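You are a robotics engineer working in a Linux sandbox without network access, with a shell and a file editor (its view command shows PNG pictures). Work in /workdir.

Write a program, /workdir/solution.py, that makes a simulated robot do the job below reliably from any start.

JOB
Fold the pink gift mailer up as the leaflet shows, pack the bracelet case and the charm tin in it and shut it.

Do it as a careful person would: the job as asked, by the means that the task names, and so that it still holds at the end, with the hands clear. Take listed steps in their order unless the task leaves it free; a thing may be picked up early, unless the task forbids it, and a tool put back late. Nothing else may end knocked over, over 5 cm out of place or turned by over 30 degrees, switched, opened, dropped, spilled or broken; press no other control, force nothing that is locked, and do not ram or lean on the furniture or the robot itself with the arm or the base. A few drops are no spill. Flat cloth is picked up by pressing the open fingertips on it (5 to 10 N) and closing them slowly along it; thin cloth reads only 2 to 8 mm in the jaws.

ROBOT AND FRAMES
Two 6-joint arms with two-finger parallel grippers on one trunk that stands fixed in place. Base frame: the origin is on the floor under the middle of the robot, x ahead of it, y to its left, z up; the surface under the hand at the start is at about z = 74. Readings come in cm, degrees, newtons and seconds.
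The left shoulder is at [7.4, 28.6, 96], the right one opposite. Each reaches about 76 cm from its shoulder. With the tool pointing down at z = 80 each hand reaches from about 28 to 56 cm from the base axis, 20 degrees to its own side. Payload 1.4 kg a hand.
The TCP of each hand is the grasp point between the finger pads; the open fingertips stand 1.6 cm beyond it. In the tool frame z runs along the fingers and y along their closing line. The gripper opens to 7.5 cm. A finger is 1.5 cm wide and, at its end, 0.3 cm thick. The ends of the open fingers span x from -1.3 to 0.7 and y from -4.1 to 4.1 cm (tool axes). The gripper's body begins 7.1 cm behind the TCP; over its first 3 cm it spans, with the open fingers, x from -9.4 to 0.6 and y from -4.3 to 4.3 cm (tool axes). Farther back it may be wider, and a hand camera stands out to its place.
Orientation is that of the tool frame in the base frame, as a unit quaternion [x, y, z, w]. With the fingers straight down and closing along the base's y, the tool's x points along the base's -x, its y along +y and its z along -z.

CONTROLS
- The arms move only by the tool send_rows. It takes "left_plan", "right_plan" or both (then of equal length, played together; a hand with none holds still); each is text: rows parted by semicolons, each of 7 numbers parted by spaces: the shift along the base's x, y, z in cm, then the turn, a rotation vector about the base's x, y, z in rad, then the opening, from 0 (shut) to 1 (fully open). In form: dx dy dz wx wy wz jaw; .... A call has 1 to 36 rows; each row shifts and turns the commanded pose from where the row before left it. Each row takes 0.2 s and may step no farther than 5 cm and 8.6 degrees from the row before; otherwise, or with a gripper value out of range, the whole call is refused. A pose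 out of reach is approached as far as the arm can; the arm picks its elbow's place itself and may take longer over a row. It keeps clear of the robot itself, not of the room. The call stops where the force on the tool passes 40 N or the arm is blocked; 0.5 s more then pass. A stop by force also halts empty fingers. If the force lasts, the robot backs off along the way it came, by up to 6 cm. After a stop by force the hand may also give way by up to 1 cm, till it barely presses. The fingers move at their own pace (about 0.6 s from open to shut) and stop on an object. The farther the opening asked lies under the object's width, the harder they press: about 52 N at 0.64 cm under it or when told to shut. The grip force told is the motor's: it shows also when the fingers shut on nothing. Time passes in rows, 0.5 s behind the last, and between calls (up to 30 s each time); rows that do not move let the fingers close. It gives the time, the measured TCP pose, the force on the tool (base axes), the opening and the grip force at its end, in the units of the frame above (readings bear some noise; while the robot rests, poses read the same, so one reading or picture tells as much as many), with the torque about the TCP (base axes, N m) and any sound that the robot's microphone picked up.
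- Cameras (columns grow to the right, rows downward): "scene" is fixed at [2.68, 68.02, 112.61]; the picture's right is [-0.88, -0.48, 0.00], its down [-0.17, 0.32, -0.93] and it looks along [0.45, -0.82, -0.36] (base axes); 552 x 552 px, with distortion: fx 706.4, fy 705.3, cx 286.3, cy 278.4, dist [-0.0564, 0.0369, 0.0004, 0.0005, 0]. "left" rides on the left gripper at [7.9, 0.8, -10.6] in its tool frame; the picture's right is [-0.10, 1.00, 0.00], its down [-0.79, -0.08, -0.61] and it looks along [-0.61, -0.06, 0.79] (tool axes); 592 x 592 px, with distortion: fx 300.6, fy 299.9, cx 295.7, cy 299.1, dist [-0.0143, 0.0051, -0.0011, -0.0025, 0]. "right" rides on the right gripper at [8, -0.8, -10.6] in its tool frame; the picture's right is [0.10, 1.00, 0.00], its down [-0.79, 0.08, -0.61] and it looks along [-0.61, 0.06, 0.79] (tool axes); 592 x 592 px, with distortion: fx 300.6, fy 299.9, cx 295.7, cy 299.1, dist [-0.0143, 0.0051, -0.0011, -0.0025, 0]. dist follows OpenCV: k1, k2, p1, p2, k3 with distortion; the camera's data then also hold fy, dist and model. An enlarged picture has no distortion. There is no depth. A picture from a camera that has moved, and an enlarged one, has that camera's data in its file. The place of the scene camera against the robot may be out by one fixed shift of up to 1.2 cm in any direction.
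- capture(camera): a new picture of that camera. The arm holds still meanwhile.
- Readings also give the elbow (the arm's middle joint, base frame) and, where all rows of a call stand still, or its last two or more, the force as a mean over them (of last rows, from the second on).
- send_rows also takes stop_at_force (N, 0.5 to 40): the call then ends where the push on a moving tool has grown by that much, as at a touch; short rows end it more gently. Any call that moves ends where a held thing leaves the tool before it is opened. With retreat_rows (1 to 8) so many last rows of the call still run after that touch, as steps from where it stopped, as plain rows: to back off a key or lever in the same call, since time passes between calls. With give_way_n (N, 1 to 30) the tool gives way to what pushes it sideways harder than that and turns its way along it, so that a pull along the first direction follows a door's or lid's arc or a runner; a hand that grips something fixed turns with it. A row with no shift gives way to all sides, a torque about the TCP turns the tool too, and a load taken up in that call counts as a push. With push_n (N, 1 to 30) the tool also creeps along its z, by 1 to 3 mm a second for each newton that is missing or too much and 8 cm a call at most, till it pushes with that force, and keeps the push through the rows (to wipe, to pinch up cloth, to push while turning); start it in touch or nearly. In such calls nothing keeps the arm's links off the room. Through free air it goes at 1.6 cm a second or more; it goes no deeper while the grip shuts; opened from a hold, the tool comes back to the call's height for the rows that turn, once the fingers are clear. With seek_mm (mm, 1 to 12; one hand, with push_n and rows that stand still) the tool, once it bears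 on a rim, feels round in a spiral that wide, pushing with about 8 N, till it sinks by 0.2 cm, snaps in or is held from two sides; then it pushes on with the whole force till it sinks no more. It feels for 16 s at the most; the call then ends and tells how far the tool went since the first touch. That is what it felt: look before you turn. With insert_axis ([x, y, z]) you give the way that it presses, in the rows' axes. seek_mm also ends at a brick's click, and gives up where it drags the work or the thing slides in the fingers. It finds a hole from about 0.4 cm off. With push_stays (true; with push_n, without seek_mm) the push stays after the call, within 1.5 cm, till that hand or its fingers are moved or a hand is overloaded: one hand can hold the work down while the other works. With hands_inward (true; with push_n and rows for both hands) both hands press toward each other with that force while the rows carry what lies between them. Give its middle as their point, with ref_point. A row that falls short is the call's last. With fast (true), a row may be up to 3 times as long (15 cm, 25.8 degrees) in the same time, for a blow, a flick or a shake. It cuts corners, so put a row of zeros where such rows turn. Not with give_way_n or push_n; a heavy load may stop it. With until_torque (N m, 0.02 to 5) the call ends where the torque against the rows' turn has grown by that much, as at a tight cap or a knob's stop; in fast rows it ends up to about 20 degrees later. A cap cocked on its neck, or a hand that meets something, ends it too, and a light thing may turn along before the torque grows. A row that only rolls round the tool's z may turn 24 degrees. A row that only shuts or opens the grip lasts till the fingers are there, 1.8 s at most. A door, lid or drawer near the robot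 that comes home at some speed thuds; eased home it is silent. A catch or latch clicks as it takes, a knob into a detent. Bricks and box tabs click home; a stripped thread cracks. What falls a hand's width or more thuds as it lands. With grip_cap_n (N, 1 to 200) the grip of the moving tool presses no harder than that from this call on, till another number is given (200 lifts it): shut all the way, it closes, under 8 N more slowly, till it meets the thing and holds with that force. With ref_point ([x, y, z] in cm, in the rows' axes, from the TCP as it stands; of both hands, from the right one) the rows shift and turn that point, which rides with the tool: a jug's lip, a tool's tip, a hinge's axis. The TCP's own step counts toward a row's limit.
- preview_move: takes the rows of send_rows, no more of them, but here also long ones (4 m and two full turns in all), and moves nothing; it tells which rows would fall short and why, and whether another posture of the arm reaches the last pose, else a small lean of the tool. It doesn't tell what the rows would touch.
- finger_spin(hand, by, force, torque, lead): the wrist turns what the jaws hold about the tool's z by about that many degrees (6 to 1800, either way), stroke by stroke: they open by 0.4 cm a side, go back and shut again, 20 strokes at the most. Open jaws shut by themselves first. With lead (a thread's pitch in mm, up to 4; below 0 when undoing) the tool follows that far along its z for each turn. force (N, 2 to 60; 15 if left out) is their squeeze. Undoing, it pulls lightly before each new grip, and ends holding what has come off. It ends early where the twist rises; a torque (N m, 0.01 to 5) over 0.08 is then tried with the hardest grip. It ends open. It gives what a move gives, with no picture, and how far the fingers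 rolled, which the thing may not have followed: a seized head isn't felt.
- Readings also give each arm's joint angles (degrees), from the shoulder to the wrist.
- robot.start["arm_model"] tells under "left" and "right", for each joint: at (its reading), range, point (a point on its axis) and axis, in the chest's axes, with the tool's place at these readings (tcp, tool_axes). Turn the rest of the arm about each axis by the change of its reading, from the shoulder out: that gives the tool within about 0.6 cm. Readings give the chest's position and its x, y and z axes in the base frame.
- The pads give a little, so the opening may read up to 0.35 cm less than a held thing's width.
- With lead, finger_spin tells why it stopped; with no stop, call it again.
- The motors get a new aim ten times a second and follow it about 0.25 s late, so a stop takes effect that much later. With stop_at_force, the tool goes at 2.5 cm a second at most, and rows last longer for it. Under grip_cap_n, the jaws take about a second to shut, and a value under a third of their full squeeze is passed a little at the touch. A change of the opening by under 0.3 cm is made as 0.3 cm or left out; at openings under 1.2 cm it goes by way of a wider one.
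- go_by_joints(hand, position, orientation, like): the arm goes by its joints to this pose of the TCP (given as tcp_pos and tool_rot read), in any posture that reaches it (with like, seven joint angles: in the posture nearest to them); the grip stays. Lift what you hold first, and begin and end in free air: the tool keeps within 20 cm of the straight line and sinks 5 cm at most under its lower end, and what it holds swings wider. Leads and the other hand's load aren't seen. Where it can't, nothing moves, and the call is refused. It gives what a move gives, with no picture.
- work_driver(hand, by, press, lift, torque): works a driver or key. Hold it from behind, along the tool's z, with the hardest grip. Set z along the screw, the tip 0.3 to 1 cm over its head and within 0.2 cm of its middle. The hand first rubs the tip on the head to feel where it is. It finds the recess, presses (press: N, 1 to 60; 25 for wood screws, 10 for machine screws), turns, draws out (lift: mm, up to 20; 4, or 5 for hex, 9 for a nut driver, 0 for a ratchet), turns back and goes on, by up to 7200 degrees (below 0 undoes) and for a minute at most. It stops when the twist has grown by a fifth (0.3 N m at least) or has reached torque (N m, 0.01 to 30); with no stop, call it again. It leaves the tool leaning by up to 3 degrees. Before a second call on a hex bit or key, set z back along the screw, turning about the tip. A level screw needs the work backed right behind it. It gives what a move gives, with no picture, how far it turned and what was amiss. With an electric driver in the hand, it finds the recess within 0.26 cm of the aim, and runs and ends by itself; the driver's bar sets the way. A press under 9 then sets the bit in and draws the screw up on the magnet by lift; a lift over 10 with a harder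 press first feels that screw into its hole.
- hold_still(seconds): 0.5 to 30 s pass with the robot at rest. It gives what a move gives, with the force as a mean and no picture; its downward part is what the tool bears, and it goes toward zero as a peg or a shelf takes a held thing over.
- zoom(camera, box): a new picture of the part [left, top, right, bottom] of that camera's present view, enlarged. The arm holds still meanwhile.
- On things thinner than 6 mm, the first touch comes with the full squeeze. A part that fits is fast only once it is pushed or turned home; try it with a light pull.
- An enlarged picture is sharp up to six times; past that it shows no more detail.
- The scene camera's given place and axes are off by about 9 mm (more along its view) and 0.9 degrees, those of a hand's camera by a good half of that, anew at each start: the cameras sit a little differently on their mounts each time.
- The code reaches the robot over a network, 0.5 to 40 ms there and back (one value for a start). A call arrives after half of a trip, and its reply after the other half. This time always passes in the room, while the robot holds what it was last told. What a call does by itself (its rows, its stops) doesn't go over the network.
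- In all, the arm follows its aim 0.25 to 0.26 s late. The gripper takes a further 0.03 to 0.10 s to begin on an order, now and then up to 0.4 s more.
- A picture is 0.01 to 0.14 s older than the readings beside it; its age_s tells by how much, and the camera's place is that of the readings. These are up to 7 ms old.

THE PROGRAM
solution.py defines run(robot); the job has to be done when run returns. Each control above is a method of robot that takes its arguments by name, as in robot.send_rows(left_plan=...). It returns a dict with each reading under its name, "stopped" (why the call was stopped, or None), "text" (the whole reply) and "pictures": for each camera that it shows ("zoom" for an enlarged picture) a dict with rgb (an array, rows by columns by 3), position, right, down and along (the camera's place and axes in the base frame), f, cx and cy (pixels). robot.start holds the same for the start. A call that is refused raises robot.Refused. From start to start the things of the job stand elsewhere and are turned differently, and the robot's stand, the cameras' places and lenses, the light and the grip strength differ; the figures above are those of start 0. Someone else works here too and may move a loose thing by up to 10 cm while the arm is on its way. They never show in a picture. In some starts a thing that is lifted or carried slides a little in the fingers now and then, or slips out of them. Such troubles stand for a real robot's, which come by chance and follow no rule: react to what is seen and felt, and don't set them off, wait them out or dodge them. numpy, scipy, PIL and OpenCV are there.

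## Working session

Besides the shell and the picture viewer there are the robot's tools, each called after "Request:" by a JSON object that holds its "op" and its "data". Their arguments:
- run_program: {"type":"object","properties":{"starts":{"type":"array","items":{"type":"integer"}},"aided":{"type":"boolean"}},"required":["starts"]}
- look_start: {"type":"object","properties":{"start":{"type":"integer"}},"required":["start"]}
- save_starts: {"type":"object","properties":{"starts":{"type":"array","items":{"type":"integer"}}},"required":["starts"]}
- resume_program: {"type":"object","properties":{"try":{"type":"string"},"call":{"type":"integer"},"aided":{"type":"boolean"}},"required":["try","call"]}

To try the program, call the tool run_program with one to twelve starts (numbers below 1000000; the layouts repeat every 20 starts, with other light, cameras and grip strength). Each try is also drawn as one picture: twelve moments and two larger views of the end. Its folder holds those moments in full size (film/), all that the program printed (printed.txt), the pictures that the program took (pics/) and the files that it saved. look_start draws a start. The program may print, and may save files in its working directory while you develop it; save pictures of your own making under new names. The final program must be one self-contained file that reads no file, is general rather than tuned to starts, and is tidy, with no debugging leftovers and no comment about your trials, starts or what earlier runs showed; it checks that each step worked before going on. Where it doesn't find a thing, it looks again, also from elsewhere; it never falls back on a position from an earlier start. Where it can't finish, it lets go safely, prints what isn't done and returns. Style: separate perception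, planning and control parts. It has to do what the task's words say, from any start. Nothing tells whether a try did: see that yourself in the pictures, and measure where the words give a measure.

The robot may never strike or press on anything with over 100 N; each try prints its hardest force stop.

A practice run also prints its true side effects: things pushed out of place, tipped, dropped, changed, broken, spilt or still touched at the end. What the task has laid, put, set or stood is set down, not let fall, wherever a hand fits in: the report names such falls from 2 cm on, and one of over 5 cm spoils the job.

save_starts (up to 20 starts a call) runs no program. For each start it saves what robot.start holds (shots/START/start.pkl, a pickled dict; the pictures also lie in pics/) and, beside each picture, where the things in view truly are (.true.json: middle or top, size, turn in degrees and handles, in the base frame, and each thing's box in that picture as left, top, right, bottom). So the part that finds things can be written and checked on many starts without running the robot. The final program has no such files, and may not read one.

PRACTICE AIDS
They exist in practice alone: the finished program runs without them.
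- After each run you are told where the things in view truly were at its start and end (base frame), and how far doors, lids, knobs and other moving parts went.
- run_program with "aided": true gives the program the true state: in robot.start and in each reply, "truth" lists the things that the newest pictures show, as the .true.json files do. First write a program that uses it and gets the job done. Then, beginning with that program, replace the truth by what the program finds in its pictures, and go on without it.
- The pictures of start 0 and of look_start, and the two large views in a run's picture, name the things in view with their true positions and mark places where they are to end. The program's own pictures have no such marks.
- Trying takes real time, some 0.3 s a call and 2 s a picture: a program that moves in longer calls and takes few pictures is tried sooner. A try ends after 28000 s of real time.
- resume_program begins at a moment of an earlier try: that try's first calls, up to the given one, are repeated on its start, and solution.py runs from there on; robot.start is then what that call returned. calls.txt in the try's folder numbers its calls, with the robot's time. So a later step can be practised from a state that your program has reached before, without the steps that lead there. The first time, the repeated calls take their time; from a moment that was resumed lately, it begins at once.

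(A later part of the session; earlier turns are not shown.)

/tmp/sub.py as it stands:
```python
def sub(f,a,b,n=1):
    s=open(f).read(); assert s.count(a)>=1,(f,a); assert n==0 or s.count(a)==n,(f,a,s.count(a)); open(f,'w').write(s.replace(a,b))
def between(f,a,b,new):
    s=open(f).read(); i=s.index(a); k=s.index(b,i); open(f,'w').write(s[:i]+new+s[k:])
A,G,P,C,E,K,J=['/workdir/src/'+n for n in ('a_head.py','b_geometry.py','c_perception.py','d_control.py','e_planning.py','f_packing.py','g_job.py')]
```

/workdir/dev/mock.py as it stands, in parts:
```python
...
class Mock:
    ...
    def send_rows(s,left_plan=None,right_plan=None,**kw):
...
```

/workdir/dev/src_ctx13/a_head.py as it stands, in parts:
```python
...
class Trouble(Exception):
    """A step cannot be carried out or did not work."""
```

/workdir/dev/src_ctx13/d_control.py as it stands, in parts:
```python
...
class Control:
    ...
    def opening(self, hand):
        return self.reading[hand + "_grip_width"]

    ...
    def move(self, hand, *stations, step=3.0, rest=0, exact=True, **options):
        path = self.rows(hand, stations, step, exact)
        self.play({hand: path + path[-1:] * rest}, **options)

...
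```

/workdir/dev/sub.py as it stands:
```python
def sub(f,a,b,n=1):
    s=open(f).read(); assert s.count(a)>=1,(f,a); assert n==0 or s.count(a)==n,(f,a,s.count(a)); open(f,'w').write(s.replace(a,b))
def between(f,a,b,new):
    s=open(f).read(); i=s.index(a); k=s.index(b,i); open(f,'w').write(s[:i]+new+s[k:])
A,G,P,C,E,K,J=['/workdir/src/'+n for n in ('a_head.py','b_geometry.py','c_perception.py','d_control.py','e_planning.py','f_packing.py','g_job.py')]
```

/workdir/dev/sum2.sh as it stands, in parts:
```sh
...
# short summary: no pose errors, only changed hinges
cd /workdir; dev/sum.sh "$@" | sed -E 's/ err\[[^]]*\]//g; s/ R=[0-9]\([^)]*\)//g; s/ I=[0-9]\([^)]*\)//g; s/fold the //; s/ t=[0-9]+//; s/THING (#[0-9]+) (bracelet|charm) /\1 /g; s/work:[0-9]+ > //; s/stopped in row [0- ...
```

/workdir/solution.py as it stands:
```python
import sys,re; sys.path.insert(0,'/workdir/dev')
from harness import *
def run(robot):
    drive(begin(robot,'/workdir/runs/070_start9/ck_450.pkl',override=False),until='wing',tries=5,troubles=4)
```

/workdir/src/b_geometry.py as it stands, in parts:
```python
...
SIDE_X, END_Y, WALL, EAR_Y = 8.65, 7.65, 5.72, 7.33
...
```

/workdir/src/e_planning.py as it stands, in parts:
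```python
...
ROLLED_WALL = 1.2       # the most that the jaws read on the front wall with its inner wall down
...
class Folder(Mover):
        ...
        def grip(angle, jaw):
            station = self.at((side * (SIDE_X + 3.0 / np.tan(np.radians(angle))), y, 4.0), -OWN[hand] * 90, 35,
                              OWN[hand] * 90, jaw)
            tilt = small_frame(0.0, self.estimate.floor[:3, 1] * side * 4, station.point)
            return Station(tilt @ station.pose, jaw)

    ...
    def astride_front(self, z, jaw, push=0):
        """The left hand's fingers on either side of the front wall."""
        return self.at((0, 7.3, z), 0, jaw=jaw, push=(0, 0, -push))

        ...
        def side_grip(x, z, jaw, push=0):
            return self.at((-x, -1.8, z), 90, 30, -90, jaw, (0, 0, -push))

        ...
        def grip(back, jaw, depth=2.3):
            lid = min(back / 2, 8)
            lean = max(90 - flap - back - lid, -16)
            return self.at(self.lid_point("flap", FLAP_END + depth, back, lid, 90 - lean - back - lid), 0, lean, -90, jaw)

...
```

```bash
cd /workdir; cut -c1-170 runs/072_start9/log.txt | sed -E 's/lag\[[^]]*\] //' | grep -v "park\|picture_from\|rise:" | sed -n 10,110p
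```

```text
  #459 roll_front:421  l[-0.2 6.2 9. ] F[-1. 4. -1.] w3.25 g0 | F=90 R=10 I=22 fS=84 fFE=91 nFE=90
  #460 roll_front:421  l[-0.2 4.8 8.7] F[1. 2. 4.] w4.93 g1 | R=20 I=31
  #461 roll_front:421  l[-0.2 4. 7.7] F[-5. 1. 6.] w5.37 g2 | R=35 I=33 fFE=93
  #462 roll_front:426  l[-0.1 4.2 6.6] F[-2. -1. 7.] w5.10 g2 | R=49 I=34 fFE=94
  #463 roll_front:426  l[-0.1 4.2 5.5] F[-1. -1. 4.] w4.84 g2 | R=60 I=41 fS=85 fFE=96
  #464 roll_front:426  l[-0.1 4.5 4.2] F[-5. 0. 6.] w4.84 g2 | R=72 I=50 fS=87 fFE=94
  #465 roll_front:426  l[-0. 4.9 3.2] F[-3. -1. 6.] w3.97 g1 | F=88 R=89 I=49 fS=89 fFE=90
  #466 roll_front:426  l[-0. 5.5 2.8] F[-5. -1. 3.] w3.02 g2 | R=93 I=57
  #467 roll_front:426  l[-0.1 6. 2.6] F[-5. -2. 2.] w2.38 g2 box 36.3 5.9 74.1 y-1 t0 | R=95 I=61
  #468 roll_front:427  l[-0. 7.1 2.5] F[-5. 4. 3.] w2.00 g8 | F=89 I=66
  #469 roll_front:429  l[-0. 7.1 2.4] F[1. 2. 13.] w1.97 g19 | 
  #470 roll_front:429  l[-0. 7.1 2.6] F[4. -0. 3.] w1.88 g37 | R=90 I=72
  #471 roll_front:429  l[-0. 7. 2.6] F[-0. 3. 2.] w1.83 g52 | F=90 R=87 I=76
TROUBLE #471 the inner wall does not come up to the front wall guarded:160 > fold_front:122 > roll_front:433
  #472 back_off:151  l[-0. 6.9 2.7] F[-2. 2. 1.] box 36.3 5.9 74.1 y-2 t0 | F=86 R=74 I=58
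  #473 back_off:152  l[0.2 7. 6.2] F[0. -0. -3.] | F=51 R=54 I=43 fS=85 fFE=85 nFE=87
  #475 back_off:151  r[-9.1 -1.9 1.1] F[-1. -0. -1.] box 37.8 6.0 74.1 y-2 t0 | F=50 nS=84
  #476 back_off:152  r[-8.5 -3.5 4.7] F[2. 4. -3.] | 
LOOK #484 SHOWS False F=50 R=54 I=43 fS=84 fFE=85 nS=84 nFE=87
LOOK #484 left ok pose[37.6  5.9 -3.2] err[-0.2 -0.1 -1.2] F=50(+14.5) R=54(-18.1) I=43(-37.3) fBE=93(+4.0) nBE=94(+2.1)
LOOK #489 right ok pose[37.6  6.2 -2.2] err[-0.2  0.2 -0.2] F=50(+14.5) R=54(-18.0) I=43(-37.3) fFE=85(+2.9) fBE=93(+2.8) nFE=87(+2.6) nBE=94(+1.3)
STEP #489 roll the front wall and lock its tabs  t=869 [37.6  6.2 -2.2]
  #490 come_over:120  l[0.1 21.7 14.3] F[-5. -4. 0.] | 
  #491 come_over:120  r[-9.5 -2.3 14.2] F[4. 5. 1.] w4.00 g0 | 
  #492 roll_front:413  r[-9.5 -2.3 1.7] F[-0. 1. 3.] w4.00 g0 | 
  #493 roll_front:414  r[-8.6 -1.9 1.5] F[-2. -2. 2.] w0.20 g51 box 38.0 6.0 74.2 y-3 t0 | nS=90
  #494 roll_front:415  r[-8.8 -2.3 1.1] F[1. 1. 22.] w0.20 g51 | 
  #495 roll_front:423  l[-0.2 16. 2.4] F[-4. -1. 2.] | 
  #496 roll_front:424  l[-0.4 8.6 2.5] F[5. 4. -2.] | F=72 fS=84 fFE=87 nFE=88
  #497 roll_front:426  l[-0.1 4.4 6.1] F[-0. -1. -0.] w5.25 g1 box 38.1 5.9 74.1 y-4 t0 | F=81 R=55 I=47 fFE=88
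  #498 roll_front:426  l[-0.1 4.4 5.3] F[1. -0. 2.] w4.96 g2 | F=83 R=53 I=60 fS=85
  #499 roll_front:426  l[-0.1 4.6 4. ] F[-6. 1. 4.] w4.70 g2 | F=85 R=67 I=64 fS=89 fFE=89
  #500 roll_front:426  l[-0.1 5. 3.1] F[-6. 0. 4.] w4.03 g1 | F=87 R=77 I=69 nFE=89
  #501 roll_front:426  l[-0.1 5.6 2.7] F[-5. -2. 2.] w2.96 g1 | F=88 R=80 I=77
  #502 roll_front:426  l[-0.1 6.2 2.5] F[-5. -2. 1.] w2.44 g2 box 38.1 6.0 74.1 y-3 t0 | R=85 I=81
  #503 roll_front:427  l[-0. 7. 2.5] F[-6. 3. 2.] w1.80 g11 | I=80
  #504 roll_front:429  l[-0.1 7. 2.4] F[-5. 2. 10.] w1.74 g19 | I=81
  #505 roll_front:429  l[-0. 7. 2.5] F[-4. 2. 2.] w1.62 g37 | F=90 R=79 I=88
  #506 roll_front:429  l[-0. 7. 2.5] F[-4. 2. 1.] w1.59 g35 | R=78 I=90
TROUBLE #506 the inner wall does not come up to the front wall guarded:160 > fold_front:122 > roll_front:433
  #507 back_off:151  l[-0. 6.9 2.6] F[-3. 1. 1.] | F=86 R=69 I=65
  #508 back_off:152  l[0.1 7. 6.1] F[-0. 0. -3.] | F=52 R=54 I=51 fS=85 fFE=86 nFE=87
  #510 back_off:151  r[-9.1 -2.1 1.1] F[-0. 1. -3.] box 39.4 6.1 74.2 y-4 t0 | F=50 nS=84
  #511 back_off:152  r[-8.4 -3.5 4.8] F[3. 4. -2.] | 
LOOK #518 SHOWS False F=50 R=54 I=51 fS=84 fFE=85 nS=84 nFE=87
LOOK #518 left ok pose[39.3  6.  -4.7] err[-0.1 -0.1 -0.7] F=50(+12.2) R=54(-16.8) I=51(+37.9) fFE=85(+3.0) fBE=92(+4.9) nBE=94(+4.2)
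LOOK #523 right ok pose[39.2  6.5 -3.3] err[-0.2  0.4  0.7] F=50(+9.7) R=54(-17.5) I=51(+39.3) fFE=85(+3.5) fBE=92(-0.4) nBE=94(-0.3)
STEP #523 roll the front wall and lock its tabs  t=934 [39.2  6.5 -3.3]
  #524 come_over:120  l[0. 21.7 8.9] F[-5. -3. 1.] | 
  #525 come_over:120  r[-9.5 -2.3 8.6] F[4. 5. -1.] w3.97 g0 | 
  #526 roll_front:413  r[-9.4 -2.1 1.7] F[0. 0. 2.] w3.97 g0 | 
  #527 roll_front:414  r[-8.6 -1.8 1.4] F[-2. -2. 2.] w0.23 g40 box 39.5 6.1 74.2 y-5 t0 | nS=90
  #528 roll_front:415  r[-8.7 -2.2 1. ] F[-2. -2. 22.] w0.23 g40 | 
  #529 roll_front:423  l[-0.1 16.2 2.8] F[-5. -1. 3.] | 
  #530 roll_front:424  l[-0.3 8.6 2.4] F[-5. 1. -1.] | F=67 fS=84 nFE=88
  #531 roll_front:426  l[-0.1 4.4 6.1] F[-1. -0. 0.] w5.22 g1 | F=78 R=53 I=52 fFE=88
  #532 roll_front:426  l[-0.1 4.3 5.4] F[-0. -0. 0.] w4.93 g0 | F=80 R=49 I=64 fS=86 fFE=89
  #533 roll_front:426  l[-0.1 4.4 4.3] F[-2. -0. 6.] w4.67 g1 | F=82 R=55 I=74 fS=90 nFE=89
  #534 roll_front:426  l[-0.1 4.8 3.2] F[-5. -1. 2.] w4.03 g2 | F=86 R=64 I=80
  #535 roll_front:426  l[-0. 5.8 2.6] F[-6. -2. 1.] w3.04 g2 | F=88 R=74 I=88
  #536 roll_front:426  l[-0. 6.2 2.5] F[-6. -2. 1.] w2.41 g2 box 39.5 6.1 74.2 y-4 t0 | R=78 I=92
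  #537 roll_front:427  l[-0. 7. 2.4] F[-5. 2. 2.] w1.57 g12 | 
  #538 roll_front:429  l[-0.1 6.9 2.4] F[2. 0. 10.] w1.51 g18 | I=93 fS=88
  #539 roll_front:429  l[-0. 7.2 2.5] F[-7. 2. 0.] w0.87 g38 | F=90 R=72 I=108
  #540 roll_front:434  r[-8.8 -2.3 1. ] F[-0. 0. -3.] w3.02 g0 | 
  #541 roll_front:435  r[-8.3 -1.4 8.9] F[-0. 1. -4.] w3.02 g0 | 
  #542 work_wall_down:444  r[-5.4 1.8 10.8] F[0. 1. 2.] | 
  #543 work_wall_down:445  r[-6. 7.7 8. ] F[-3. -4. 2.] | 
  #544 work_wall_down:446  r[-5.9 7.7 6.5] F[-2. -3. 4.] | 
  #545 work_wall_down:448  r[-5.7 7.5 5.6] F[-0. -1. 16.] | 
  #546 work_wall_down:449  l[0. 7.2 2.2] F[-2. 0. 2.] w1.25 g0 | R=78 I=101 fFE=90 nS=89
  #547 work_wall_down:452  l[-0. 7.2 2.1] F[6. -2. 3.] w0.90 g27 | R=80
  TEXT 548 heard: click, click
  #548 work_wall_down:453  l[-0.1 7.3 1.8] F[0. -0. 23.] w0.90 g27 | 
  #549 work_wall_down:448  r[-5.7 7.3 5. ] F[-3. -2. 21.] box 39.6 6.2 74.2 y-4 t1 | B=-1
  #550 work_wall_down:449  l[0. 7.3 1.7] F[1. -0. -3.] w1.28 g0 | I=99
  #551 work_wall_down:454  r[-4.7 0.1 10.8] F[4. 4. -3.] box 39.6 6.2 74.1 y-3 t0 | B=0
  #554 work_wall_down:456  l[0.1 7.3 1.8] F[5. -2. -3.] w2.49 g0 | 
  #555 let_go:140  l[0. 7.3 1.8] F[3. -1. -2.] | 
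  #557 come_over:120  l[0.1 7.5 9.1] F[-6. 4. 1.] | 
  #558 press_tabs:468  l[-0.2 7.6 7.6] F[-0. 0. 3.] | 
  #559 press_tabs:469  l[-0.1 7.6 7.2] F[-0. 1. 2.] | 
  #560 press_tabs:469  l[-0.2 7.6 6.9] F[-1. 1. 2.] | 
  #561 press_tabs:469  l[-0.1 7.5 6.6] F[-0. 1. 3.] | 
  #562 press_tabs:469  l[-0.1 7.6 6.3] F[-1. 0. 2.] | 
  #563 press_tabs:469  l[-0.1 7.6 6.1] F[0. -1. 5.] | 
  #564 press_tabs:469  l[-0. 7.7 6. ] F[-3. -0. 8.] | 
  #565 press_tabs:469  l[-0.1 7.9 6. ] F[-1. -1. 13.] box 39.6 6.2 74.3 y-3 t2 | B=-1
  #566 press_tabs:469  l[-0.2 7.6 5.6] F[1. -2. 26.] box 39.6 6.2 74.2 y-3 t0 | R=90 I=89 B=-0
  #568 press_tabs:472  l[0.1 7.5 7. ] F[1. -3. -2.] | R=93 I=86 fS=90
LOOK #574 right ok pose[39.4  6.5 -3.4] err[-0.2  0.3 -0.4] R=93(-7.3) I=86(+7.2) fBE=92(+0.4) nBE=94(-1.4)
STEP #574 fold the far wing  t=1025 [39.4  6.5 -3.4]
```

```bash
cd /workdir; for s in 070_start10 070_start15 070_start16 070_start21 062_start3; do echo == $s; grep "roll_front" runs/$s/log.txt | sed -n 6,17p | sed -E 's/lag\[[^]]*\] //; s/roll_front:[0-9]+//; s/ (fS|nS|fFE|nFE|B)=-?[0-9]+//g; s/box [^|]*//' | cut -c1-100; done
```

```text
== 070_start10
  #540   l[-0.3 9.2 9.1] F[5. 3. -3.] w3.01 g0 | F=72 R=7 I=19
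  #541   l[-0.4 6.4 9.1] F[5. 4. -1.] w3.31 g0 | F=90
  #542   l[-0.4 5. 8.9] F[-5. 2. 6.] w4.95 g1 | R=15 I=29
  #543   l[-0.4 4.1 7.9] F[-0. 1. 7.] w5.59 g1 | R=30 I=33
  #544   l[-0.3 4.1 6.9] F[-3. -1. 6.] w5.33 g2 | R=44 I=35
  #545   l[-0.3 4.1 6. ] F[-2. -1. 7.] w5.07 g3 | R=38 I=57
  #546   l[-0.3 4. 4.9] F[-3. 3. 12.] w4.81 g2 | R=30 I=83
  #547   l[-0.3 4. 4.2] F[-1. 2. 15.] w4.05 g4 | R=29 I=94
  #548   l[-0.3 5. 3.5] F[2. -3. 13.] w3.11 g10 | F=89 R=32 I=106
  #549   l[-0.3 5.6 3.1] F[0. -3. 12.] w2.44 g8 | R=39 I=112
  #550   l[-0.2 6.9 2.7] F[-0. 0. 10.] w1.96 g7 | R=46 I=115
  #551   l[-0.3 7.2 2.3] F[1. -0. 11.] w0.91 g16 | F=90 R=57 I=122
== 070_start15
  #360   l[-0.2 9. 9.2] F[4. 4. -1.] w2.99 g0 | F=72 R=8 I=21
  #361   l[-0.2 6.3 9. ] F[4. 3. -1.] w3.28 g0 | F=90 R=6 I=19
  #362   l[-0.2 5. 8.9] F[-1. 4. 5.] w4.93 g0 | R=14 I=28
  #363   l[-0.2 4.2 7.9] F[-3. 1. 5.] w5.39 g1 | R=28 I=34
  #364   l[-0.2 4.1 6.9] F[1. 0. 5.] w5.13 g2 | F=89 R=45 I=35
  #365   l[-0.1 4. 5.9] F[0. -1. 4.] w4.87 g3 | R=47 I=51
  #366   l[-0.2 4.1 4.7] F[-6. 0. 7.] w4.87 g2 | F=90 R=43 I=73
  #367   l[-0.1 4.3 4. ] F[-1. 0. 10.] w4.03 g2 | R=41 I=88
  #368   l[-0.1 5.1 3.4] F[-4. -1. 11.] w2.81 g4 | F=89 I=102
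  #370   l[-0.2 6. 2.8] F[0. -4. 8.] w2.41 g2 | R=48 I=112
  #372   l[-0.2 7.2 2.5] F[2. 0. 4.] w1.39 g3 | F=90 R=50 I=121
  #373   l[-0.2 7.3 2.4] F[-4. 2. 10.] w0.87 g20 | R=58
== 070_start16
  #431   l[-0.2 9.1 9.2] F[5. 4. -2.] w3.02 g0 | F=72 R=7 I=21
  #432   l[-0.2 6.4 9.2] F[4. 2. 0.] w3.30 g0 | F=90 I=20
  #433   l[-0.2 4.9 8.9] F[1. 3. 5.] w5.00 g0 | R=15 I=30
  #434   l[-0.2 4.2 7.9] F[-6. 0. 6.] w5.66 g2 | R=27 I=37
  #435   l[-0.1 4.2 6.8] F[-3. -0. 6.] w5.12 g2 | F=88 R=38 I=45
  #436   l[-0.1 4.2 5.8] F[2. -1. 3.] w4.86 g2 | R=33 I=68
  #437   l[-0.2 4. 5. ] F[-4. 2. 11.] w4.84 g2 | F=90 R=28 I=83
  #438   l[-0.2 4. 4.3] F[-2. 3. 14.] w4.05 g3 | R=26 I=95
  #439   l[-0.1 5. 3.6] F[-0. -2. 16.] w3.09 g17 | F=89 R=28 I=107
  #440   l[-0.1 5.6 3.3] F[3. -4. 13.] w2.44 g17 | R=35 I=112
  #441   l[-0.1 6.8 3. ] F[-1. 1. 11.] w2.14 g7 | R=41 I=115
  #442   l[-0.1 7.3 2.4] F[-2. 1. 11.] w0.95 g14 | F=90 R=55 I=122
== 070_start21
  #402   l[-0. 8.8 9. ] F[5. 4. -3.] w3.00 g0 | F=74 R=7 I=19
  #403   l[-0.1 6.3 9. ] F[2. 3. -0.] w3.31 g0 | F=90
  #404   l[-0. 4.7 8.7] F[0. 2. 6.] w4.99 g1 | R=17 I=31
  #405   l[-0. 4. 7.7] F[0. 0. 5.] w5.62 g1 | R=33 I=33
  #406   l[0.1 3.9 6.8] F[-1. -1. 6.] w5.34 g2 | R=44 I=35
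  #407   l[0.1 3.8 5.9] F[-5. -0. 7.] w5.07 g2 | R=38 I=58
  #408   l[0. 3.9 4.9] F[-5. 3. 12.] w4.80 g2 | R=30 I=83
  #409   l[-0. 3.9 4.1] F[-3. 2. 14.] w4.06 g2 | R=29 I=94
  #410   l[0. 4.7 3.5] F[-4. 0. 14.] w3.20 g19 | F=89 R=30 I=106
  #411   l[0.1 5.4 3.2] F[-2. -4. 11.] w2.57 g18 | R=36 I=111
  #412   l[0.1 6.6 2.9] F[-1. 1. 10.] w2.15 g6 | R=43 I=114
  #413   l[0. 7.1 2.3] F[-0. 1. 11.] w0.94 g16 | F=90 R=55 I=122
== 062_start3
  #558   l[-0.2 18.7 0.9] F[3. 8. -4.] | R=3 I=11
  #559   l[-0.2 9. 9.1] F[3. 3. -1.] w3.01 g0 | F=74 R=7 I=16
  #560   l[-0.2 6.3 8.9] F[5. 4. -2.] w3.31 g0 | F=90
  #561   l[-0.2 4.9 8.7] F[-0. 3. 5.] w4.99 g0 | R=19 I=24
  #562   l[-0.2 4.1 7.8] F[-2. 2. 6.] w5.59 g1 | R=38
  #563   l[-0.1 4. 6.8] F[-3. -1. 4.] w5.33 g2 | F=89 R=54
  #564   l[-0.1 3.8 5.9] F[-0. -2. 4.] w5.05 g2 | F=90 R=61 I=32
  #565   l[-0.1 4.1 4.5] F[-3. -0. 7.] w4.79 g2 | R=68 I=52
  #566   l[-0.1 4.6 3.2] F[-5. -0. 5.] w4.02 g1 | F=88 R=90
  #567   l[-0.1 5.2 2.9] F[-5. -1. 2.] w3.04 g2 | R=92 I=59
  #568   l[-0.1 5.8 2.6] F[-5. -2. 2.] w2.40 g2 | R=95 I=65
  #569   l[-0.1 6.7 2.5] F[-4. 2. 5.] w1.96 g7 | I=67
```

```bash
cd /workdir; cat > /tmp/ed2.py <<'E'
import sys; sys.path.insert(0,'/workdir/dev')
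from sub import *
between(E,"        for squeeze, z in ((20, 1.8), (40, 2.4), (200, 2.4)):",'''        control.move("right", side_grip(SIDE_X, 1.3, 3), rest=3)''','''        control.move("left", self.astride_front(1.8, 0.2), rest=6, step=0.6, grip_cap_n=20)
        for _ in range(4):
            if control.opening("left") > ROLLED_WALL:       # the tabs are wedged on the floor: take the wall lower down
                gap = control.opening("left") + 1
                control.move("left", self.astride_front(2, gap), self.astride_front(2, gap), self.astride_front(0.9, gap, 4),
                             step=0.5, grip_cap_n=200)
                control.grip("left", 0)
        if control.opening("left") > ROLLED_WALL:
            raise Trouble("the inner wall does not come up to the front wall")
''')
E
python3 /tmp/ed2.py; sed -i "s/until='wing',tries=5,troubles=4/until='wing',tries=5,troubles=0/" solution.py
```

```text
(no output)
```

Request:
{"op": "resume_program", "data": {"try": "070_start9", "call": 450, "aided": true}}

```text
start 9: the program ran to its end; ended at 903 s after 61 calls; force stops 0; side effects: none; picture: runs/073_start9/film.png
truly, at the start (base frame, cm): pink gift mailer middle [38.3, -3.0, 74.1], turned -162.0 degrees; bracelet case middle [35.7, -51.6, 74.9], turned -10.0 degrees; pink gift mailer inside top [38.4, -3.1, 74.3], turned -162.0 degrees; charm tin middle [46.4, 22.8, 74.8], turned -176.0 degrees; pink gift mailer right front ear middle [24.2, 3.3, 74.1], turned to -0.0 degrees (shut 90.0, open 0.0); pink gift mailer wall top middle [34.2, 10.1, 74.1], turned to -0.0 degrees (shut 90.0, open 0.0); pink gift mailer inner wall middle [33.2, 13.1, 74.1], turned to -0.0 degrees (shut 90.0, open 0.0); pink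 gift mailer front wall middle [35.1, 7.1, 74.1], turned to -0.0 degrees (shut 90.0, open 0.0); pink gift mailer right side middle [27.3, -6.4, 74.1], turned to -0.0 degrees (shut 90.0, open 0.0); pink gift mailer left front ear middle [46.2, 10.3, 74.1], turned to -0.0 degrees (shut 90.0, open 0.0); pink gift mailer left side middle [49.3, 0.5, 74.1], turned to -0.0 degrees (shut 90.0, open 0.0); pink gift mailer right back ear middle [30.5, -16.2, 74.1], turned to 0.0 degrees (shut 90.0, open 0.0); pink gift mailer back wall middle [41.5, -13.0, 74.1], turned to -0.0 degrees (shut 90.0, open 0.0); pink gift mailer right lid wing middle [34.8, -26.0, 74.1], turned to 0.0 degrees (shut 90.0, open 0.0); pink gift mailer lid flap middle [47.4, -31.6, 74.1], turned to 0.0 degrees (shut 90.0, open 0.0); pink gift mailer left back ear middle [52.4, -9.2, 74.1], turned to 0.0 degrees (shut 90.0, open 0.0)
truly, at the end (base frame, cm): pink gift mailer middle [36.3, 5.5, 74.1], turned 179.0 degrees; bracelet case middle [35.7, -51.6, 74.9], turned -10.0 degrees; pink gift mailer inside top [36.3, 5.3, 74.3], turned 179.0 degrees; charm tin middle [46.4, 34.3, 74.8], turned -176.0 degrees; pink gift mailer wall top middle [36.4, 12.9, 79.8], turned to 91.8 degrees (shut 90.0, open 0.0); pink gift mailer right back ear middle [30.5, -1.5, 77.0], turned to 94.1 degrees (shut 90.0, open 0.0); pink gift mailer left back ear middle [42.0, -1.7, 77.0], turned to 92.4 degrees (shut 90.0, open 0.0); pink gift mailer right side middle [27.7, 5.6, 77.0], turned to 89.4 degrees (shut 90.0, open 0.0); pink gift mailer left side middle [45.0, 5.4, 77.0], turned to 89.4 degrees (shut 90.0, open 0.0); pink gift mailer inner wall middle [36.4, 12.5, 77.0], turned to 87.5 degrees (shut 90.0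, open 0.0); pink gift mailer front wall middle [36.4, 13.2, 77.0], turned to 89.5 degrees (shut 90.0, open 0.0); pink gift mailer right front ear middle [30.7, 12.9, 77.0], turned to 89.6 degrees (shut 90.0, open 0.0); pink gift mailer back wall middle [36.2, -5.0, 74.1], turned to -0.0 degrees (shut 90.0, open 0.0); pink gift mailer left front ear middle [42.1, 12.8, 77.0], turned to 89.6 degrees (shut 90.0, open 0.0); pink gift mailer lid middle [36.2, -15.0, 74.1], turned to 0.0 degrees (shut 90.0, open 0.0); pink gift mailer right lid wing middle [25.8, -15.3, 74.2], turned to 0.4 degrees (shut 90.0, open 0.0)
truly, parts that move: pink gift mailer right front ear turns from 90 (shut) to 0 (open) degrees: -0 at the start, -0 to 90.5 on the way, 89.6 at the end; pink gift mailer wall top turns from 90 (shut) to 0 (open) degrees: -0 at the start, -0 to 94 on the way, 91.8 at the end; pink gift mailer inner wall turns from 90 (shut) to 0 (open) degrees: -0 at the start, -0 to 109.4 on the way, 87.5 at the end; pink gift mailer front wall turns from 90 (shut) to 0 (open) degrees: -0 at the start, -0 to 90.5 on the way, 89.5 at the end; pink gift mailer right side turns from 90 (shut) to 0 (open) degrees: -0 at the start, -0 to 89.8 on the way, 89.4 at the end; pink gift mailer left front ear turns from 90 (shut) to 0 (open) degrees: -0 at the start, -0 to 96.1 on the way, 89.6 at the end; pink gift mailer left side turns from 90 (shut) to 0 (open) degrees: -0 at the start, -0 to 89.6 on the way, 89.4 at the end; pink gift mailer right back ear turns from 90 (shut) to 0 (open) degrees: 0 at the start, 0 to 94.2 on the way, 94.1 at the end
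```

```bash
cd /workdir; cat > dev/lg.sh <<'E'
#!/bin/bash
# lg.sh [run] : compact log
f=${1:-$(ls -d /workdir/runs/* | tail -1)}; cut -c1-190 $f/log.txt | sed -E 's/lag\[[^]]*\] //' | grep -v "park\|picture_from\|rise:"
E
chmod +x dev/lg.sh; dev/lg.sh | sed -n 14,60p
```

```text
  #463 roll_front:426  l[-0.1 4.1 5.6] F[-1. -1. 4.] w5.10 g2 | R=61 I=38 fS=85 fFE=96
  #464 roll_front:426  l[-0.1 4.4 4.2] F[-4. -0. 4.] w4.84 g2 | R=74 I=47 fS=88 fFE=94
  #465 roll_front:426  l[-0. 4.8 3.2] F[-1. -0. 4.] w4.06 g1 | F=88 R=89 I=49 fS=89 fFE=90
  #466 roll_front:426  l[-0.1 5.5 2.8] F[-5. -1. 3.] w2.78 g2 | R=92 I=60
  #467 roll_front:426  l[-0.1 6.1 2.6] F[-1. -2. 3.] w2.49 g2 | F=89 R=94 I=65
  #468 roll_front:427  l[-0.1 7.1 2.5] F[-5. 3. 1.] w1.97 g14 box 36.3 5.9 74.1 y-1 t0 | I=68
  #469 roll_front:428  l[-0.1 7. 2.4] F[-3. 4. 11.] w1.94 g19 | 
  #470 roll_front:432  l[0.1 6.9 1. ] F[-0. -0. 5.] w2.96 g1 | I=65
  #471 roll_front:434  l[0. 7.4 0.9] F[-2. 2. 4.] w0.84 g52 box 36.3 5.9 74.1 y-2 t0 | F=90 R=71 I=109
  #472 roll_front:437  r[-9. -2. 1.1] F[1. 2. -3.] w2.96 g0 box 36.3 5.9 74.1 y-1 t0 | 
  #473 roll_front:438  r[-8.4 -1.2 8.9] F[-0. 1. -3.] w2.96 g0 | 
  #474 work_wall_down:447  r[-5.7 1.6 10.8] F[2. 2. 0.] | 
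  #475 work_wall_down:448  r[-6. 7.7 7.8] F[-3. -4. 4.] | 
  #476 work_wall_down:449  r[-5.8 7.8 6.6] F[-0. -0. 4.] | 
  #477 work_wall_down:451  r[-5.6 7.7 5.6] F[1. 1. 12.] | 
  #478 work_wall_down:452  l[0.1 7.3 1.9] F[1. 0. -3.] w1.33 g0 | R=70
  #479 work_wall_down:455  l[0.1 7.3 1.9] F[-2. 2. 0.] w1.01 g7 | 
  #480 work_wall_down:456  l[0.2 7.5 1.5] F[-3. 2. 13.] w1.04 g7 | nS=88
  #481 work_wall_down:451  r[-5.6 7.3 5.2] F[-1. 1. 17.] | 
  #482 work_wall_down:452  l[0.2 7.3 1.9] F[5. -2. -3.] w1.28 g0 | R=78 I=102
  #483 work_wall_down:455  l[0.2 7.3 1.9] F[-0. 1. 0.] w0.93 g8 | 
  TEXT 484 heard: click, click
  #484 work_wall_down:456  l[0.2 7.4 1.3] F[-0. 1. 13.] w0.93 g9 | R=80
  #485 work_wall_down:451  r[-5.6 7.2 4.9] F[3. 8. 20.] | 
  #486 work_wall_down:452  l[0.2 7.3 1.9] F[4. -2. -3.] w1.33 g0 | I=100
  #487 work_wall_down:457  r[-5. 0.3 11.1] F[3. 3. -3.] box 36.3 5.5 74.1 y-1 t0 | 
  #490 work_wall_down:459  l[0.2 7.2 2. ] F[-2. 1. -1.] w2.52 g0 | 
  #491 let_go:140  l[0.2 7.2 2.1] F[-2. 1. 0.] | 
  #493 come_over:120  l[-0. 7.2 9.2] F[-3. 3. 1.] | 
  #494 press_tabs:471  l[-0.2 7.6 7.8] F[-0. 0. 3.] | 
  #495 press_tabs:472  l[-0.2 7.5 7.2] F[0. -0. 2.] | 
  #496 press_tabs:472  l[-0.1 7.5 6.8] F[-1. -0. 2.] | 
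  #497 press_tabs:472  l[-0.1 7.4 6.5] F[-1. 0. 3.] | 
  #498 press_tabs:472  l[-0. 7.4 6.2] F[-2. 1. 2.] | 
  #499 press_tabs:472  l[-0.1 7.4 6.1] F[0. 0. 5.] | 
  #500 press_tabs:472  l[-0. 7.6 6. ] F[1. -0. 10.] box 36.3 5.5 74.3 y-1 t1 | B=-1
  #501 press_tabs:472  l[-0.1 7.3 5.7] F[-2. 1. 24.] box 36.3 5.5 74.1 y-1 t0 | R=87 I=92 B=-0
  #502 press_tabs:472  l[-0.1 7.3 5.6] F[-0. 0. 25.] | R=90 I=89 nS=89
  #503 press_tabs:472  l[-0.1 7.3 5.6] F[-0. 0. 26.] | 
  #505 press_tabs:475  l[0.1 7.2 7.2] F[0. 0. -3.] | R=92 I=88
LOOK #511 right ok pose[36.1  5.8 -0.6] err[-0.2  0.3  0.4] R=92(-6.3) I=88(+6.0) fBE=92(+1.7) nBE=94(-0.7)
STEP #511 fold the far wing  t=903 [36.1  5.8 -0.6]
```

```bash
cd /workdir; for s in 9 10 15 16 18 21; do grep -B5 -A2 "STOP" runs/070_start$s/log.txt | grep -B6 -A2 "STOP.*left hand\|STOP.*right hand" | grep "lift_edge\|STOP" | sed -E 's/lift_edge://; s/the force on the tool passed its limit at//; s/\(the reading[^[]*//' | cut -c1-150; echo; done
```

```text
  #263 298  r-2.0/-2.1 l[-7.9 4.4 -0.1] lag[-0.1 0.4 -0.4] F[-1. -1. 25.] | 
  STOP 268 stopped in row 7 (left hand):  40 N [1.1, -3.8, 8.3] [-0.8, 0.7, -0.3]
TROUBLE #268 a move was cut short: stopped in row 7 (left hand):  40 N (the readin guarded:155 > checked:166 > fold_side:88 > 305 > squeeze:291 > pres
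  STOP 599 stopped in row 21 (left hand):  43 N [2.7, -1.0, 0.3] [-0.3, -4.8, 2.3]


  STOP 369 stopped in row 2 (left hand): the held thing left the tool; the commanded pose is now the  [-0.9, 0.0, 1.3] [-1.3, -1.9, 5.6]
  STOP 371 stopped in row 4 (left hand): the held thing left the tool; the commanded pose is now the  [-0.9, -0.8, 0.7] [-0.6, -1.1, 0.5]

  #142 318  r8.4/7.0 l[7.2 4.1 -0.1] lag[-0.5 0.1 -0.4] F[2. 0. 25.] w6.50 g10 | fS=12
  #143 318  r19.0/17.2 l[7.1 4.2 -0.2] lag[-0.6 0.2 -0.4] F[-2. 0. 28.] w6.37 g13 | fS=24
  STOP 144 stopped in row 3 (left hand):  40 N [1.2, -2.6, 5.1] [0.7, -0.9, -0.6]
  #144 318  r29.2/29.2 l[10.5 4.1 1.6] lag[0. 0. 0.] F[1. -3. 5.] w5.77 g0 | fS=12
TROUBLE #144 a move was cut short: stopped in row 3 (left hand):  40 N (the readin guarded:155 > checked:166 > fold_side:88 > 318 > press_along:280 > 
  STOP 474 stopped in row 6 (right hand):  40 N [-0.5, -4.9, 5.1] [0.5, 3.6, 0.1]

  STOP 371 stopped in row 3 (left hand): the held thing left the tool; the commanded pose is now the  [-1.0, 0.1, 2.5] [-1.4, -1.6, 4.7]
  STOP 373 stopped in row 2 (left hand): the held thing left the tool; the commanded pose is now the  [0.2, -1.5, 1.6] [-0.9, -0.2, 1.5]

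  #157 318  r8.2/6.7 l[7.3 4. -0.2] lag[-0.5 -0. -0.5] F[1. -0. 27.] w6.55 g13 | fS=11
  #158 318  r18.8/17.5 l[7.1 4.1 -0.2] lag[-0.6 0.1 -0.6] F[3. 1. 26.] w6.36 g11 | fS=24
  STOP 159 stopped in row 3 (left hand):  40 N [0.4, -0.8, 4.4] [0.1, -1.0, 0.9]
  #159 318  r29.0/29.0 l[10.5 4.1 1.7] lag[-0. 0. -0.] F[0. -1. 4.] w5.77 g0 | fS=12
TROUBLE #159 a move was cut short: stopped in row 3 (left hand):  40 N (the readin guarded:155 > checked:166 > fold_side:88 > 318 > press_along:280 > 
```

```bash
cd /workdir; grep -h "lift_edge.* r2[6-9]\.\|lift_edge.* r3" runs/06[3-5]*/log.txt runs/070*/log.txt | sed -E 's/lift_edge:[0-9]+//; s/box[^|]*//' | cut -c1-110 | awk '{print}' | grep -E "fS=|nS=" | head -50
```

```text
  #170   r29.7/28.3 l[7.2 4.3 -0.3] lag[-0.5 0.3 -0.6] F[1. 1. 21.] w5.30 g6 | fS=31
  #182   r30.1/27.9 l[7. 4. -0.6] lag[-0.8 -0. -0.9] F[1. -0. 26.] w6.05 g8 | fS=36
  #109   r29.9/27.6 l[6.9 4.3 -0.2] lag[-0.8 0.3 -0.7] F[-0. 1. 28.] w6.13 g9 | fS=36
  #164   r30.0/27.7 l[7.1 4.3 -0.5] lag[-0.6 0.3 -0.9] F[-1. -0. 27.] w5.60 g5 | fS=34
  #198   r29.8/28.0 l[7.2 4.1 -0.6] lag[-0.5 0.1 -0.7] F[0. -0. 20.] w4.96 g0 | fS=12
  #136   r30.5/28.7 l[7.2 4.1 -0.4] lag[-0.6 0.1 -0.8] F[1. -1. 23.] w5.72 g6 | fS=34
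  #112   r30.4/29.8 l[7.5 4.2 -0.2] lag[-0.2 0.2 -0.7] F[1. 0. 19.] w4.76 g0 | fS=10
  #167   r29.4/27.9 l[7.1 4.1 -0.4] lag[-0.6 0.1 -0.8] F[0. 0. 23.] w4.98 g0 | fS=12
  #143   r30.7/29.5 l[7.3 3.9 -0.5] lag[-0.4 -0.1 -0.7] F[0. 2. 21.] w4.88 g0 | fS=11
  #142   r30.4/27.5 l[6.9 4.1 -0.3] lag[-0.8 0.1 -0.6] F[-2. 0. 28.] w6.13 g8 | fS=36
  #140   r30.9/28.9 l[7. 4.2 -0.4] lag[-0.7 0.2 -0.8] F[-2. 0. 26.] w5.58 g0 | fS=11
  #171   r29.9/29.9 l[10.5 4.1 1.7] lag[0. 0. 0.] F[0. -2. 5.] w5.60 g0 | fS=11
  #146   r29.9/28.1 l[7.2 4.1 -0.4] lag[-0.6 0.1 -0.8] F[1. -0. 24.] w6.14 g8 | fS=37
  #155   r29.9/28.3 l[7.1 4.1 -0.4] lag[-0.6 0.1 -0.8] F[-0. 1. 22.] w4.82 g0 | fS=10
  #144   r30.6/28.4 l[7. 4.1 -0.4] lag[-0.7 0.1 -0.7] F[-0. 0. 25.] w6.12 g8 | fS=37
  #144   r29.2/29.2 l[10.5 4.1 1.6] lag[0. 0. 0.] F[1. -3. 5.] w5.77 g0 | fS=12
  #146   r29.1/26.2 l[6.8 4.5 -0.5] lag[-0.9 0.5 -0.7] F[-1. -0. 27.] w6.41 g8 | fS=36
  #159   r29.0/29.0 l[10.5 4.1 1.7] lag[-0. 0. -0.] F[0. -1. 4.] w5.77 g0 | fS=12
  #159   r30.0/28.0 l[7.1 4.3 -0.3] lag[-0.6 0.3 -0.6] F[0. -0. 27.] w6.12 g8 | fS=36
```

```bash
cd /workdir; grep -B6 -A12 "TROUBLE" runs/070_start21/log.txt | sed -E 's/lag\[[^]]*\] //' | cut -c1-260 | tail -45
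```

```text
  #170 come_over:115  r[-0.3 -6.4 4.3] F[-7. -4. 1.] | 
  #171 hold_down:131  r[-0.1 -6.2 1.2] F[-1. -0. 3.] | 
  #172 hold_down:132  r[-0. -6.2 0.8] F[-1. 0. 4.] | 
  #173 hold_down:132  r[0. -6.2 0.6] F[-2. -1. 2.] | 
  #174 hold_down:132  r[-0. -6.2 0.5] F[-1. -1. 4.] | 
--
LOOK #667 right ok pose[38.3  6.3 -0.9] err[0.7 1.2 0.1] nBE=96(+3.7)
  #668 picture_from:191  r[2.3 -1.2 0.4] F[2. 2. -2.] | 
THING #669 bracelet case [42.1  7. ] err[1.6 2.1] 0 tilt0
STEP #669 fold the far back ear  t=1209 [38.3  6.3 -0.9]
  #670 picture_from:191  r[4.4 1.2 1.2] F[-8. -8. -2.] | 
THING #671 bracelet case [41.2  6.1] err[0.7 1.2] 1 tilt0
TROUBLE #671 the bracelet case is out of reach work:230 > <lambda>:207 > fold_ear:99 > bring_ear:50 > bring_mailer:34 > clear_way:110 > slide_thing:81
STEP #671 find the mailer again  t=1212 [38.3  6.3 -0.9]
  #672 park:123  r[-8. -44.3 17.9] F[3. -1. 1.] | 
  #673 picture_from:191  l[0. 3.8 18. ] F[-3. 2. 0.] | 
  #675 picture_from:191  l[-12.1 -0.3 17.7] F[3. -3. -0.] | 
  #677 picture_from:191  l[-2.6 17.6 17.9] F[5. -2. 2.] | 
  #679 picture_from:191  l[-3. 45.5 17.9] F[-5. -3. -2.] | 
  #681 park:123  l[-9.6 31.5 17.9] F[5. 2. 1.] | 
  #682 picture_from:191  r[0.6 -16.4 18.1] F[-7. -5. -2.] | 
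  #684 picture_from:191  r[-11.9 -13. 17.9] F[4. 4. 1.] | 
  #686 picture_from:191  r[-1.9 -30.2 17.9] F[4. 2. 2.] | 
  #688 picture_from:191  r[-1.1 -58.3 18. ] F[-6. 4. -2.] | 
  #690 park:123  r[-8.4 -44.6 18. ] F[4. -3. 1.] | 
--
  #698 picture_from:191  r[0.9 -16. 3.1] F[-6. -4. -2.] | 
LOOK #699 right ok pose[38.3  6.  -0.9] err[0.7 0.9 0.1]
STEP #699 pack the charm tin  t=1274 [38.3  6.  -0.9]
  #700 park:123  r[-8. -43.8 18.1] F[4. -0. 0.] | 
  TEXT 701 left hand out of reach, approached as far as the arm can: row 24 (row 24: the arm can't take that pose from this posture; short by 1.0 cm and 2.0 degrees)
  #701 picture_from:191  l[14.3 45.7 17. ] F[-3. -1. 1.] | 
TROUBLE #701 a move was cut short: left hand out of reach, approached as far as the arm can work:230 > <lambda>:217 > fill:161 > pack:226 > find_thing:54 > picture_from:191 > swing:244 > play:194
STEP #701 find the mailer again  t=1283 [38.3  6.  -0.9]
  #704 park:123  l[-9.8 31.8 18. ] F[4. 3. 1.] r[-8.4 -43.9 18. ] lag[0.1 0.2 -0. ] F[4. -1. 1.] | 
  #705 picture_from:191  l[3.8 3.9 18.3] F[-4. 2. -0.] | 
  #707 picture_from:191  l[-8.3 0.1 17.9] F[4. -4. 1.] | 
  #709 picture_from:191  l[1.2 17.9 17.8] F[8. -2. 2.] | 
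  #711 picture_from:191  l[-0.8 45.8 18.1] F[-6. -4. -1.] | 
  #713 park:123  l[-10. 31.9 18. ] F[4. 2. 1.] | 
  #714 picture_from:191  r[4.4 -16.1 17.9] F[-8. -4. -1.] | 
  #716 picture_from:191  r[-8.3 -12.4 18.1] F[5. 4. 1.] | 
  #718 picture_from:191  r[1.9 -29.8 18. ] F[-2. 0. -1.] | 
  #720 picture_from:191  r[0.5 -57.8 17.9] F[-4. 3. -2.] | 
  #722 park:123  r[-8.9 -44.2 18.1] F[4. -2. 1.] | 
```

```bash
cd /workdir; cat > solution.py <<'E'
def run(robot):
    def go(p):
        o=robot.send_rows(left_plan=p); print(o['left_tcp_pos'],o['stopped'],[ (k,o[k]) for k in o if 'reach' in k])
    print(robot.start['left_tcp_pos'])
    go('; '.join(['4 0 0.5 0 0 0 1']*11))
    go('; '.join(['-4 0 -0.5 0 0 0 1']*11))
    go('; '.join(['4 0 0.5 0 0 0 1']*11+['-4 0 -0.5 0 0 0 1']*11))
E
```

```text
(no output)
```

Request:
{"op": "run_program", "data": {"starts": [0], "aided": true}}

```text
start 0: the program ran to its end; ended at 7 s after 3 calls; force stops 0; side effects: none; picture: runs/074_start0/film.png
truly, at the start (base frame, cm): pink gift mailer middle [41.2, -7.4, 74.1], turned 155.0 degrees; bracelet case middle [54.6, -49.3, 74.9], turned -121.0 degrees; pink gift mailer inside top [41.1, -7.6, 74.3], turned 155.0 degrees; charm tin middle [40.7, 23.3, 74.8], turned -142.0 degrees; pink gift mailer lid middle [32.5, -26.0, 74.1], turned to 0.0 degrees (shut 90.0, open 0.0); pink gift mailer left lid wing middle [41.8, -30.7, 74.1], turned to 0.0 degrees (shut 90.0, open 0.0); pink gift mailer right front ear middle [35.1, 6.7, 74.1], turned to -0.0 degrees (shut 90.0, open 0.0); pink gift mailer right side middle [30.8, -2.6, 74.1], turned to -0.0 degrees (shut 90.0, open 0.0); pink gift mailer back wall middle [36.7, -17.0, 74.1], turned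 to -0.0 degrees (shut 90.0, open 0.0); pink gift mailer lid flap middle [28.5, -34.7, 74.1], turned to 0.0 degrees (shut 90.0, open 0.0); pink gift mailer left back ear middle [47.3, -21.6, 74.1], turned to 0.0 degrees (shut 90.0, open 0.0); pink gift mailer right lid wing middle [23.0, -21.9, 74.1], turned to 0.0 degrees (shut 90.0, open 0.0); pink gift mailer right back ear middle [26.4, -11.9, 74.1], turned to 0.0 degrees (shut 90.0, open 0.0); pink gift mailer front wall middle [45.6, 2.1, 74.1], turned to -0.0 degrees (shut 90.0, open 0.0); pink gift mailer wall top middle [47.0, 5.0, 74.1], turned to -0.0 degrees (shut 90.0, open 0.0); pink gift mailer left side middle [51.6, -12.3, 74.1], turned to -0.0 degrees (shut 90.0, open 0.0)
truly, at the end (base frame, cm): pink gift mailer middle [41.2, -7.4, 74.1], turned 155.0 degrees; bracelet case middle [54.6, -49.3, 74.9], turned -121.0 degrees; pink gift mailer inside top [41.1, -7.6, 74.3], turned 155.0 degrees; charm tin middle [40.7, 23.3, 74.8], turned -142.0 degrees; pink gift mailer lid middle [32.5, -26.0, 74.1], turned to 0.0 degrees (shut 90.0, open 0.0); pink gift mailer left lid wing middle [41.8, -30.7, 74.1], turned to 0.0 degrees (shut 90.0, open 0.0); pink gift mailer right front ear middle [35.1, 6.7, 74.1], turned to -0.0 degrees (shut 90.0, open 0.0); pink gift mailer back wall middle [36.7, -17.0, 74.1], turned to -0.0 degrees (shut 90.0, open 0.0); pink gift mailer front wall middle [45.6, 2.1, 74.1], turned to -0.0 degrees (shut 90.0, open 0.0); pink gift mailer wall top middle [47.0, 5.0, 74.1], turned to -0.0 degrees (shut 90.0, open 0.0); pink gift mailer lid flap middle [28.5, -34.7, 74.1], turned to 0.0 degrees (shut 90.0, open 0.0); pink gift mailer inner wall middle [48.3, 7.8, 74.1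], turned to -0.0 degrees (shut 90.0, open 0.0); pink gift mailer left back ear middle [47.3, -21.6, 74.1], turned to 0.0 degrees (shut 90.0, open 0.0); pink gift mailer right lid wing middle [23.0, -21.9, 74.1], turned to 0.0 degrees (shut 90.0, open 0.0); pink gift mailer right side middle [30.8, -2.6, 74.1], turned to -0.0 degrees (shut 90.0, open 0.0); pink gift mailer right back ear middle [26.4, -11.9, 74.1], turned to 0.0 degrees (shut 90.0, open 0.0)
truly, parts that move: pink gift mailer lid turns from 90 (shut) to 0 (open) degrees: 0 at the start, 0 to 0 on the way, 0 at the end; pink gift mailer left lid wing turns from 90 (shut) to 0 (open) degrees: 0 at the start, 0 to 0 on the way, 0 at the end; pink gift mailer right front ear turns from 90 (shut) to 0 (open) degrees: -0 at the start, -0 to -0 on the way, -0 at the end; pink gift mailer right side turns from 90 (shut) to 0 (open) degrees: -0 at the start, -0 to -0 on the way, -0 at the end; pink gift mailer back wall turns from 90 (shut) to 0 (open) degrees: -0 at the start, -0 to -0 on the way, -0 at the end; pink gift mailer lid flap turns from 90 (shut) to 0 (open) degrees: 0 at the start, 0 to 0 on the way, 0 at the end; pink gift mailer left back ear turns from 90 (shut) to 0 (open) degrees: 0 at the start, 0 to 0 on the way, 0 at the end; pink gift mailer right lid wing turns from 90 (shut) to 0 (open) degrees: 0 at the start, 0 to 0 on the way, 0 at the end
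[27.03, 4.51, 95.18]
[39.01, 4.32, 96.48] None [('left hand out of reach, approached as far as the arm can', 'row 4 (row 4: joint 4 at its end (1 is at the shoulder); short by 4.2 cm and 0.0 degrees)')]
[-0.78, 4.79, 91.56] None [('left hand out of reach, approached as far as the arm can', "row 11 (row 11: the arm would meet the robot's body; short by 4.1 cm and 0.0 degrees)")]
[39.51, 4.6, 96.57] None [('left hand out of reach, approached as far as the arm can', 'row 11 (row 11: joint 4 at its end (1 is at the shoulder); short by 4.0 cm and 0.0 degrees)')]
```

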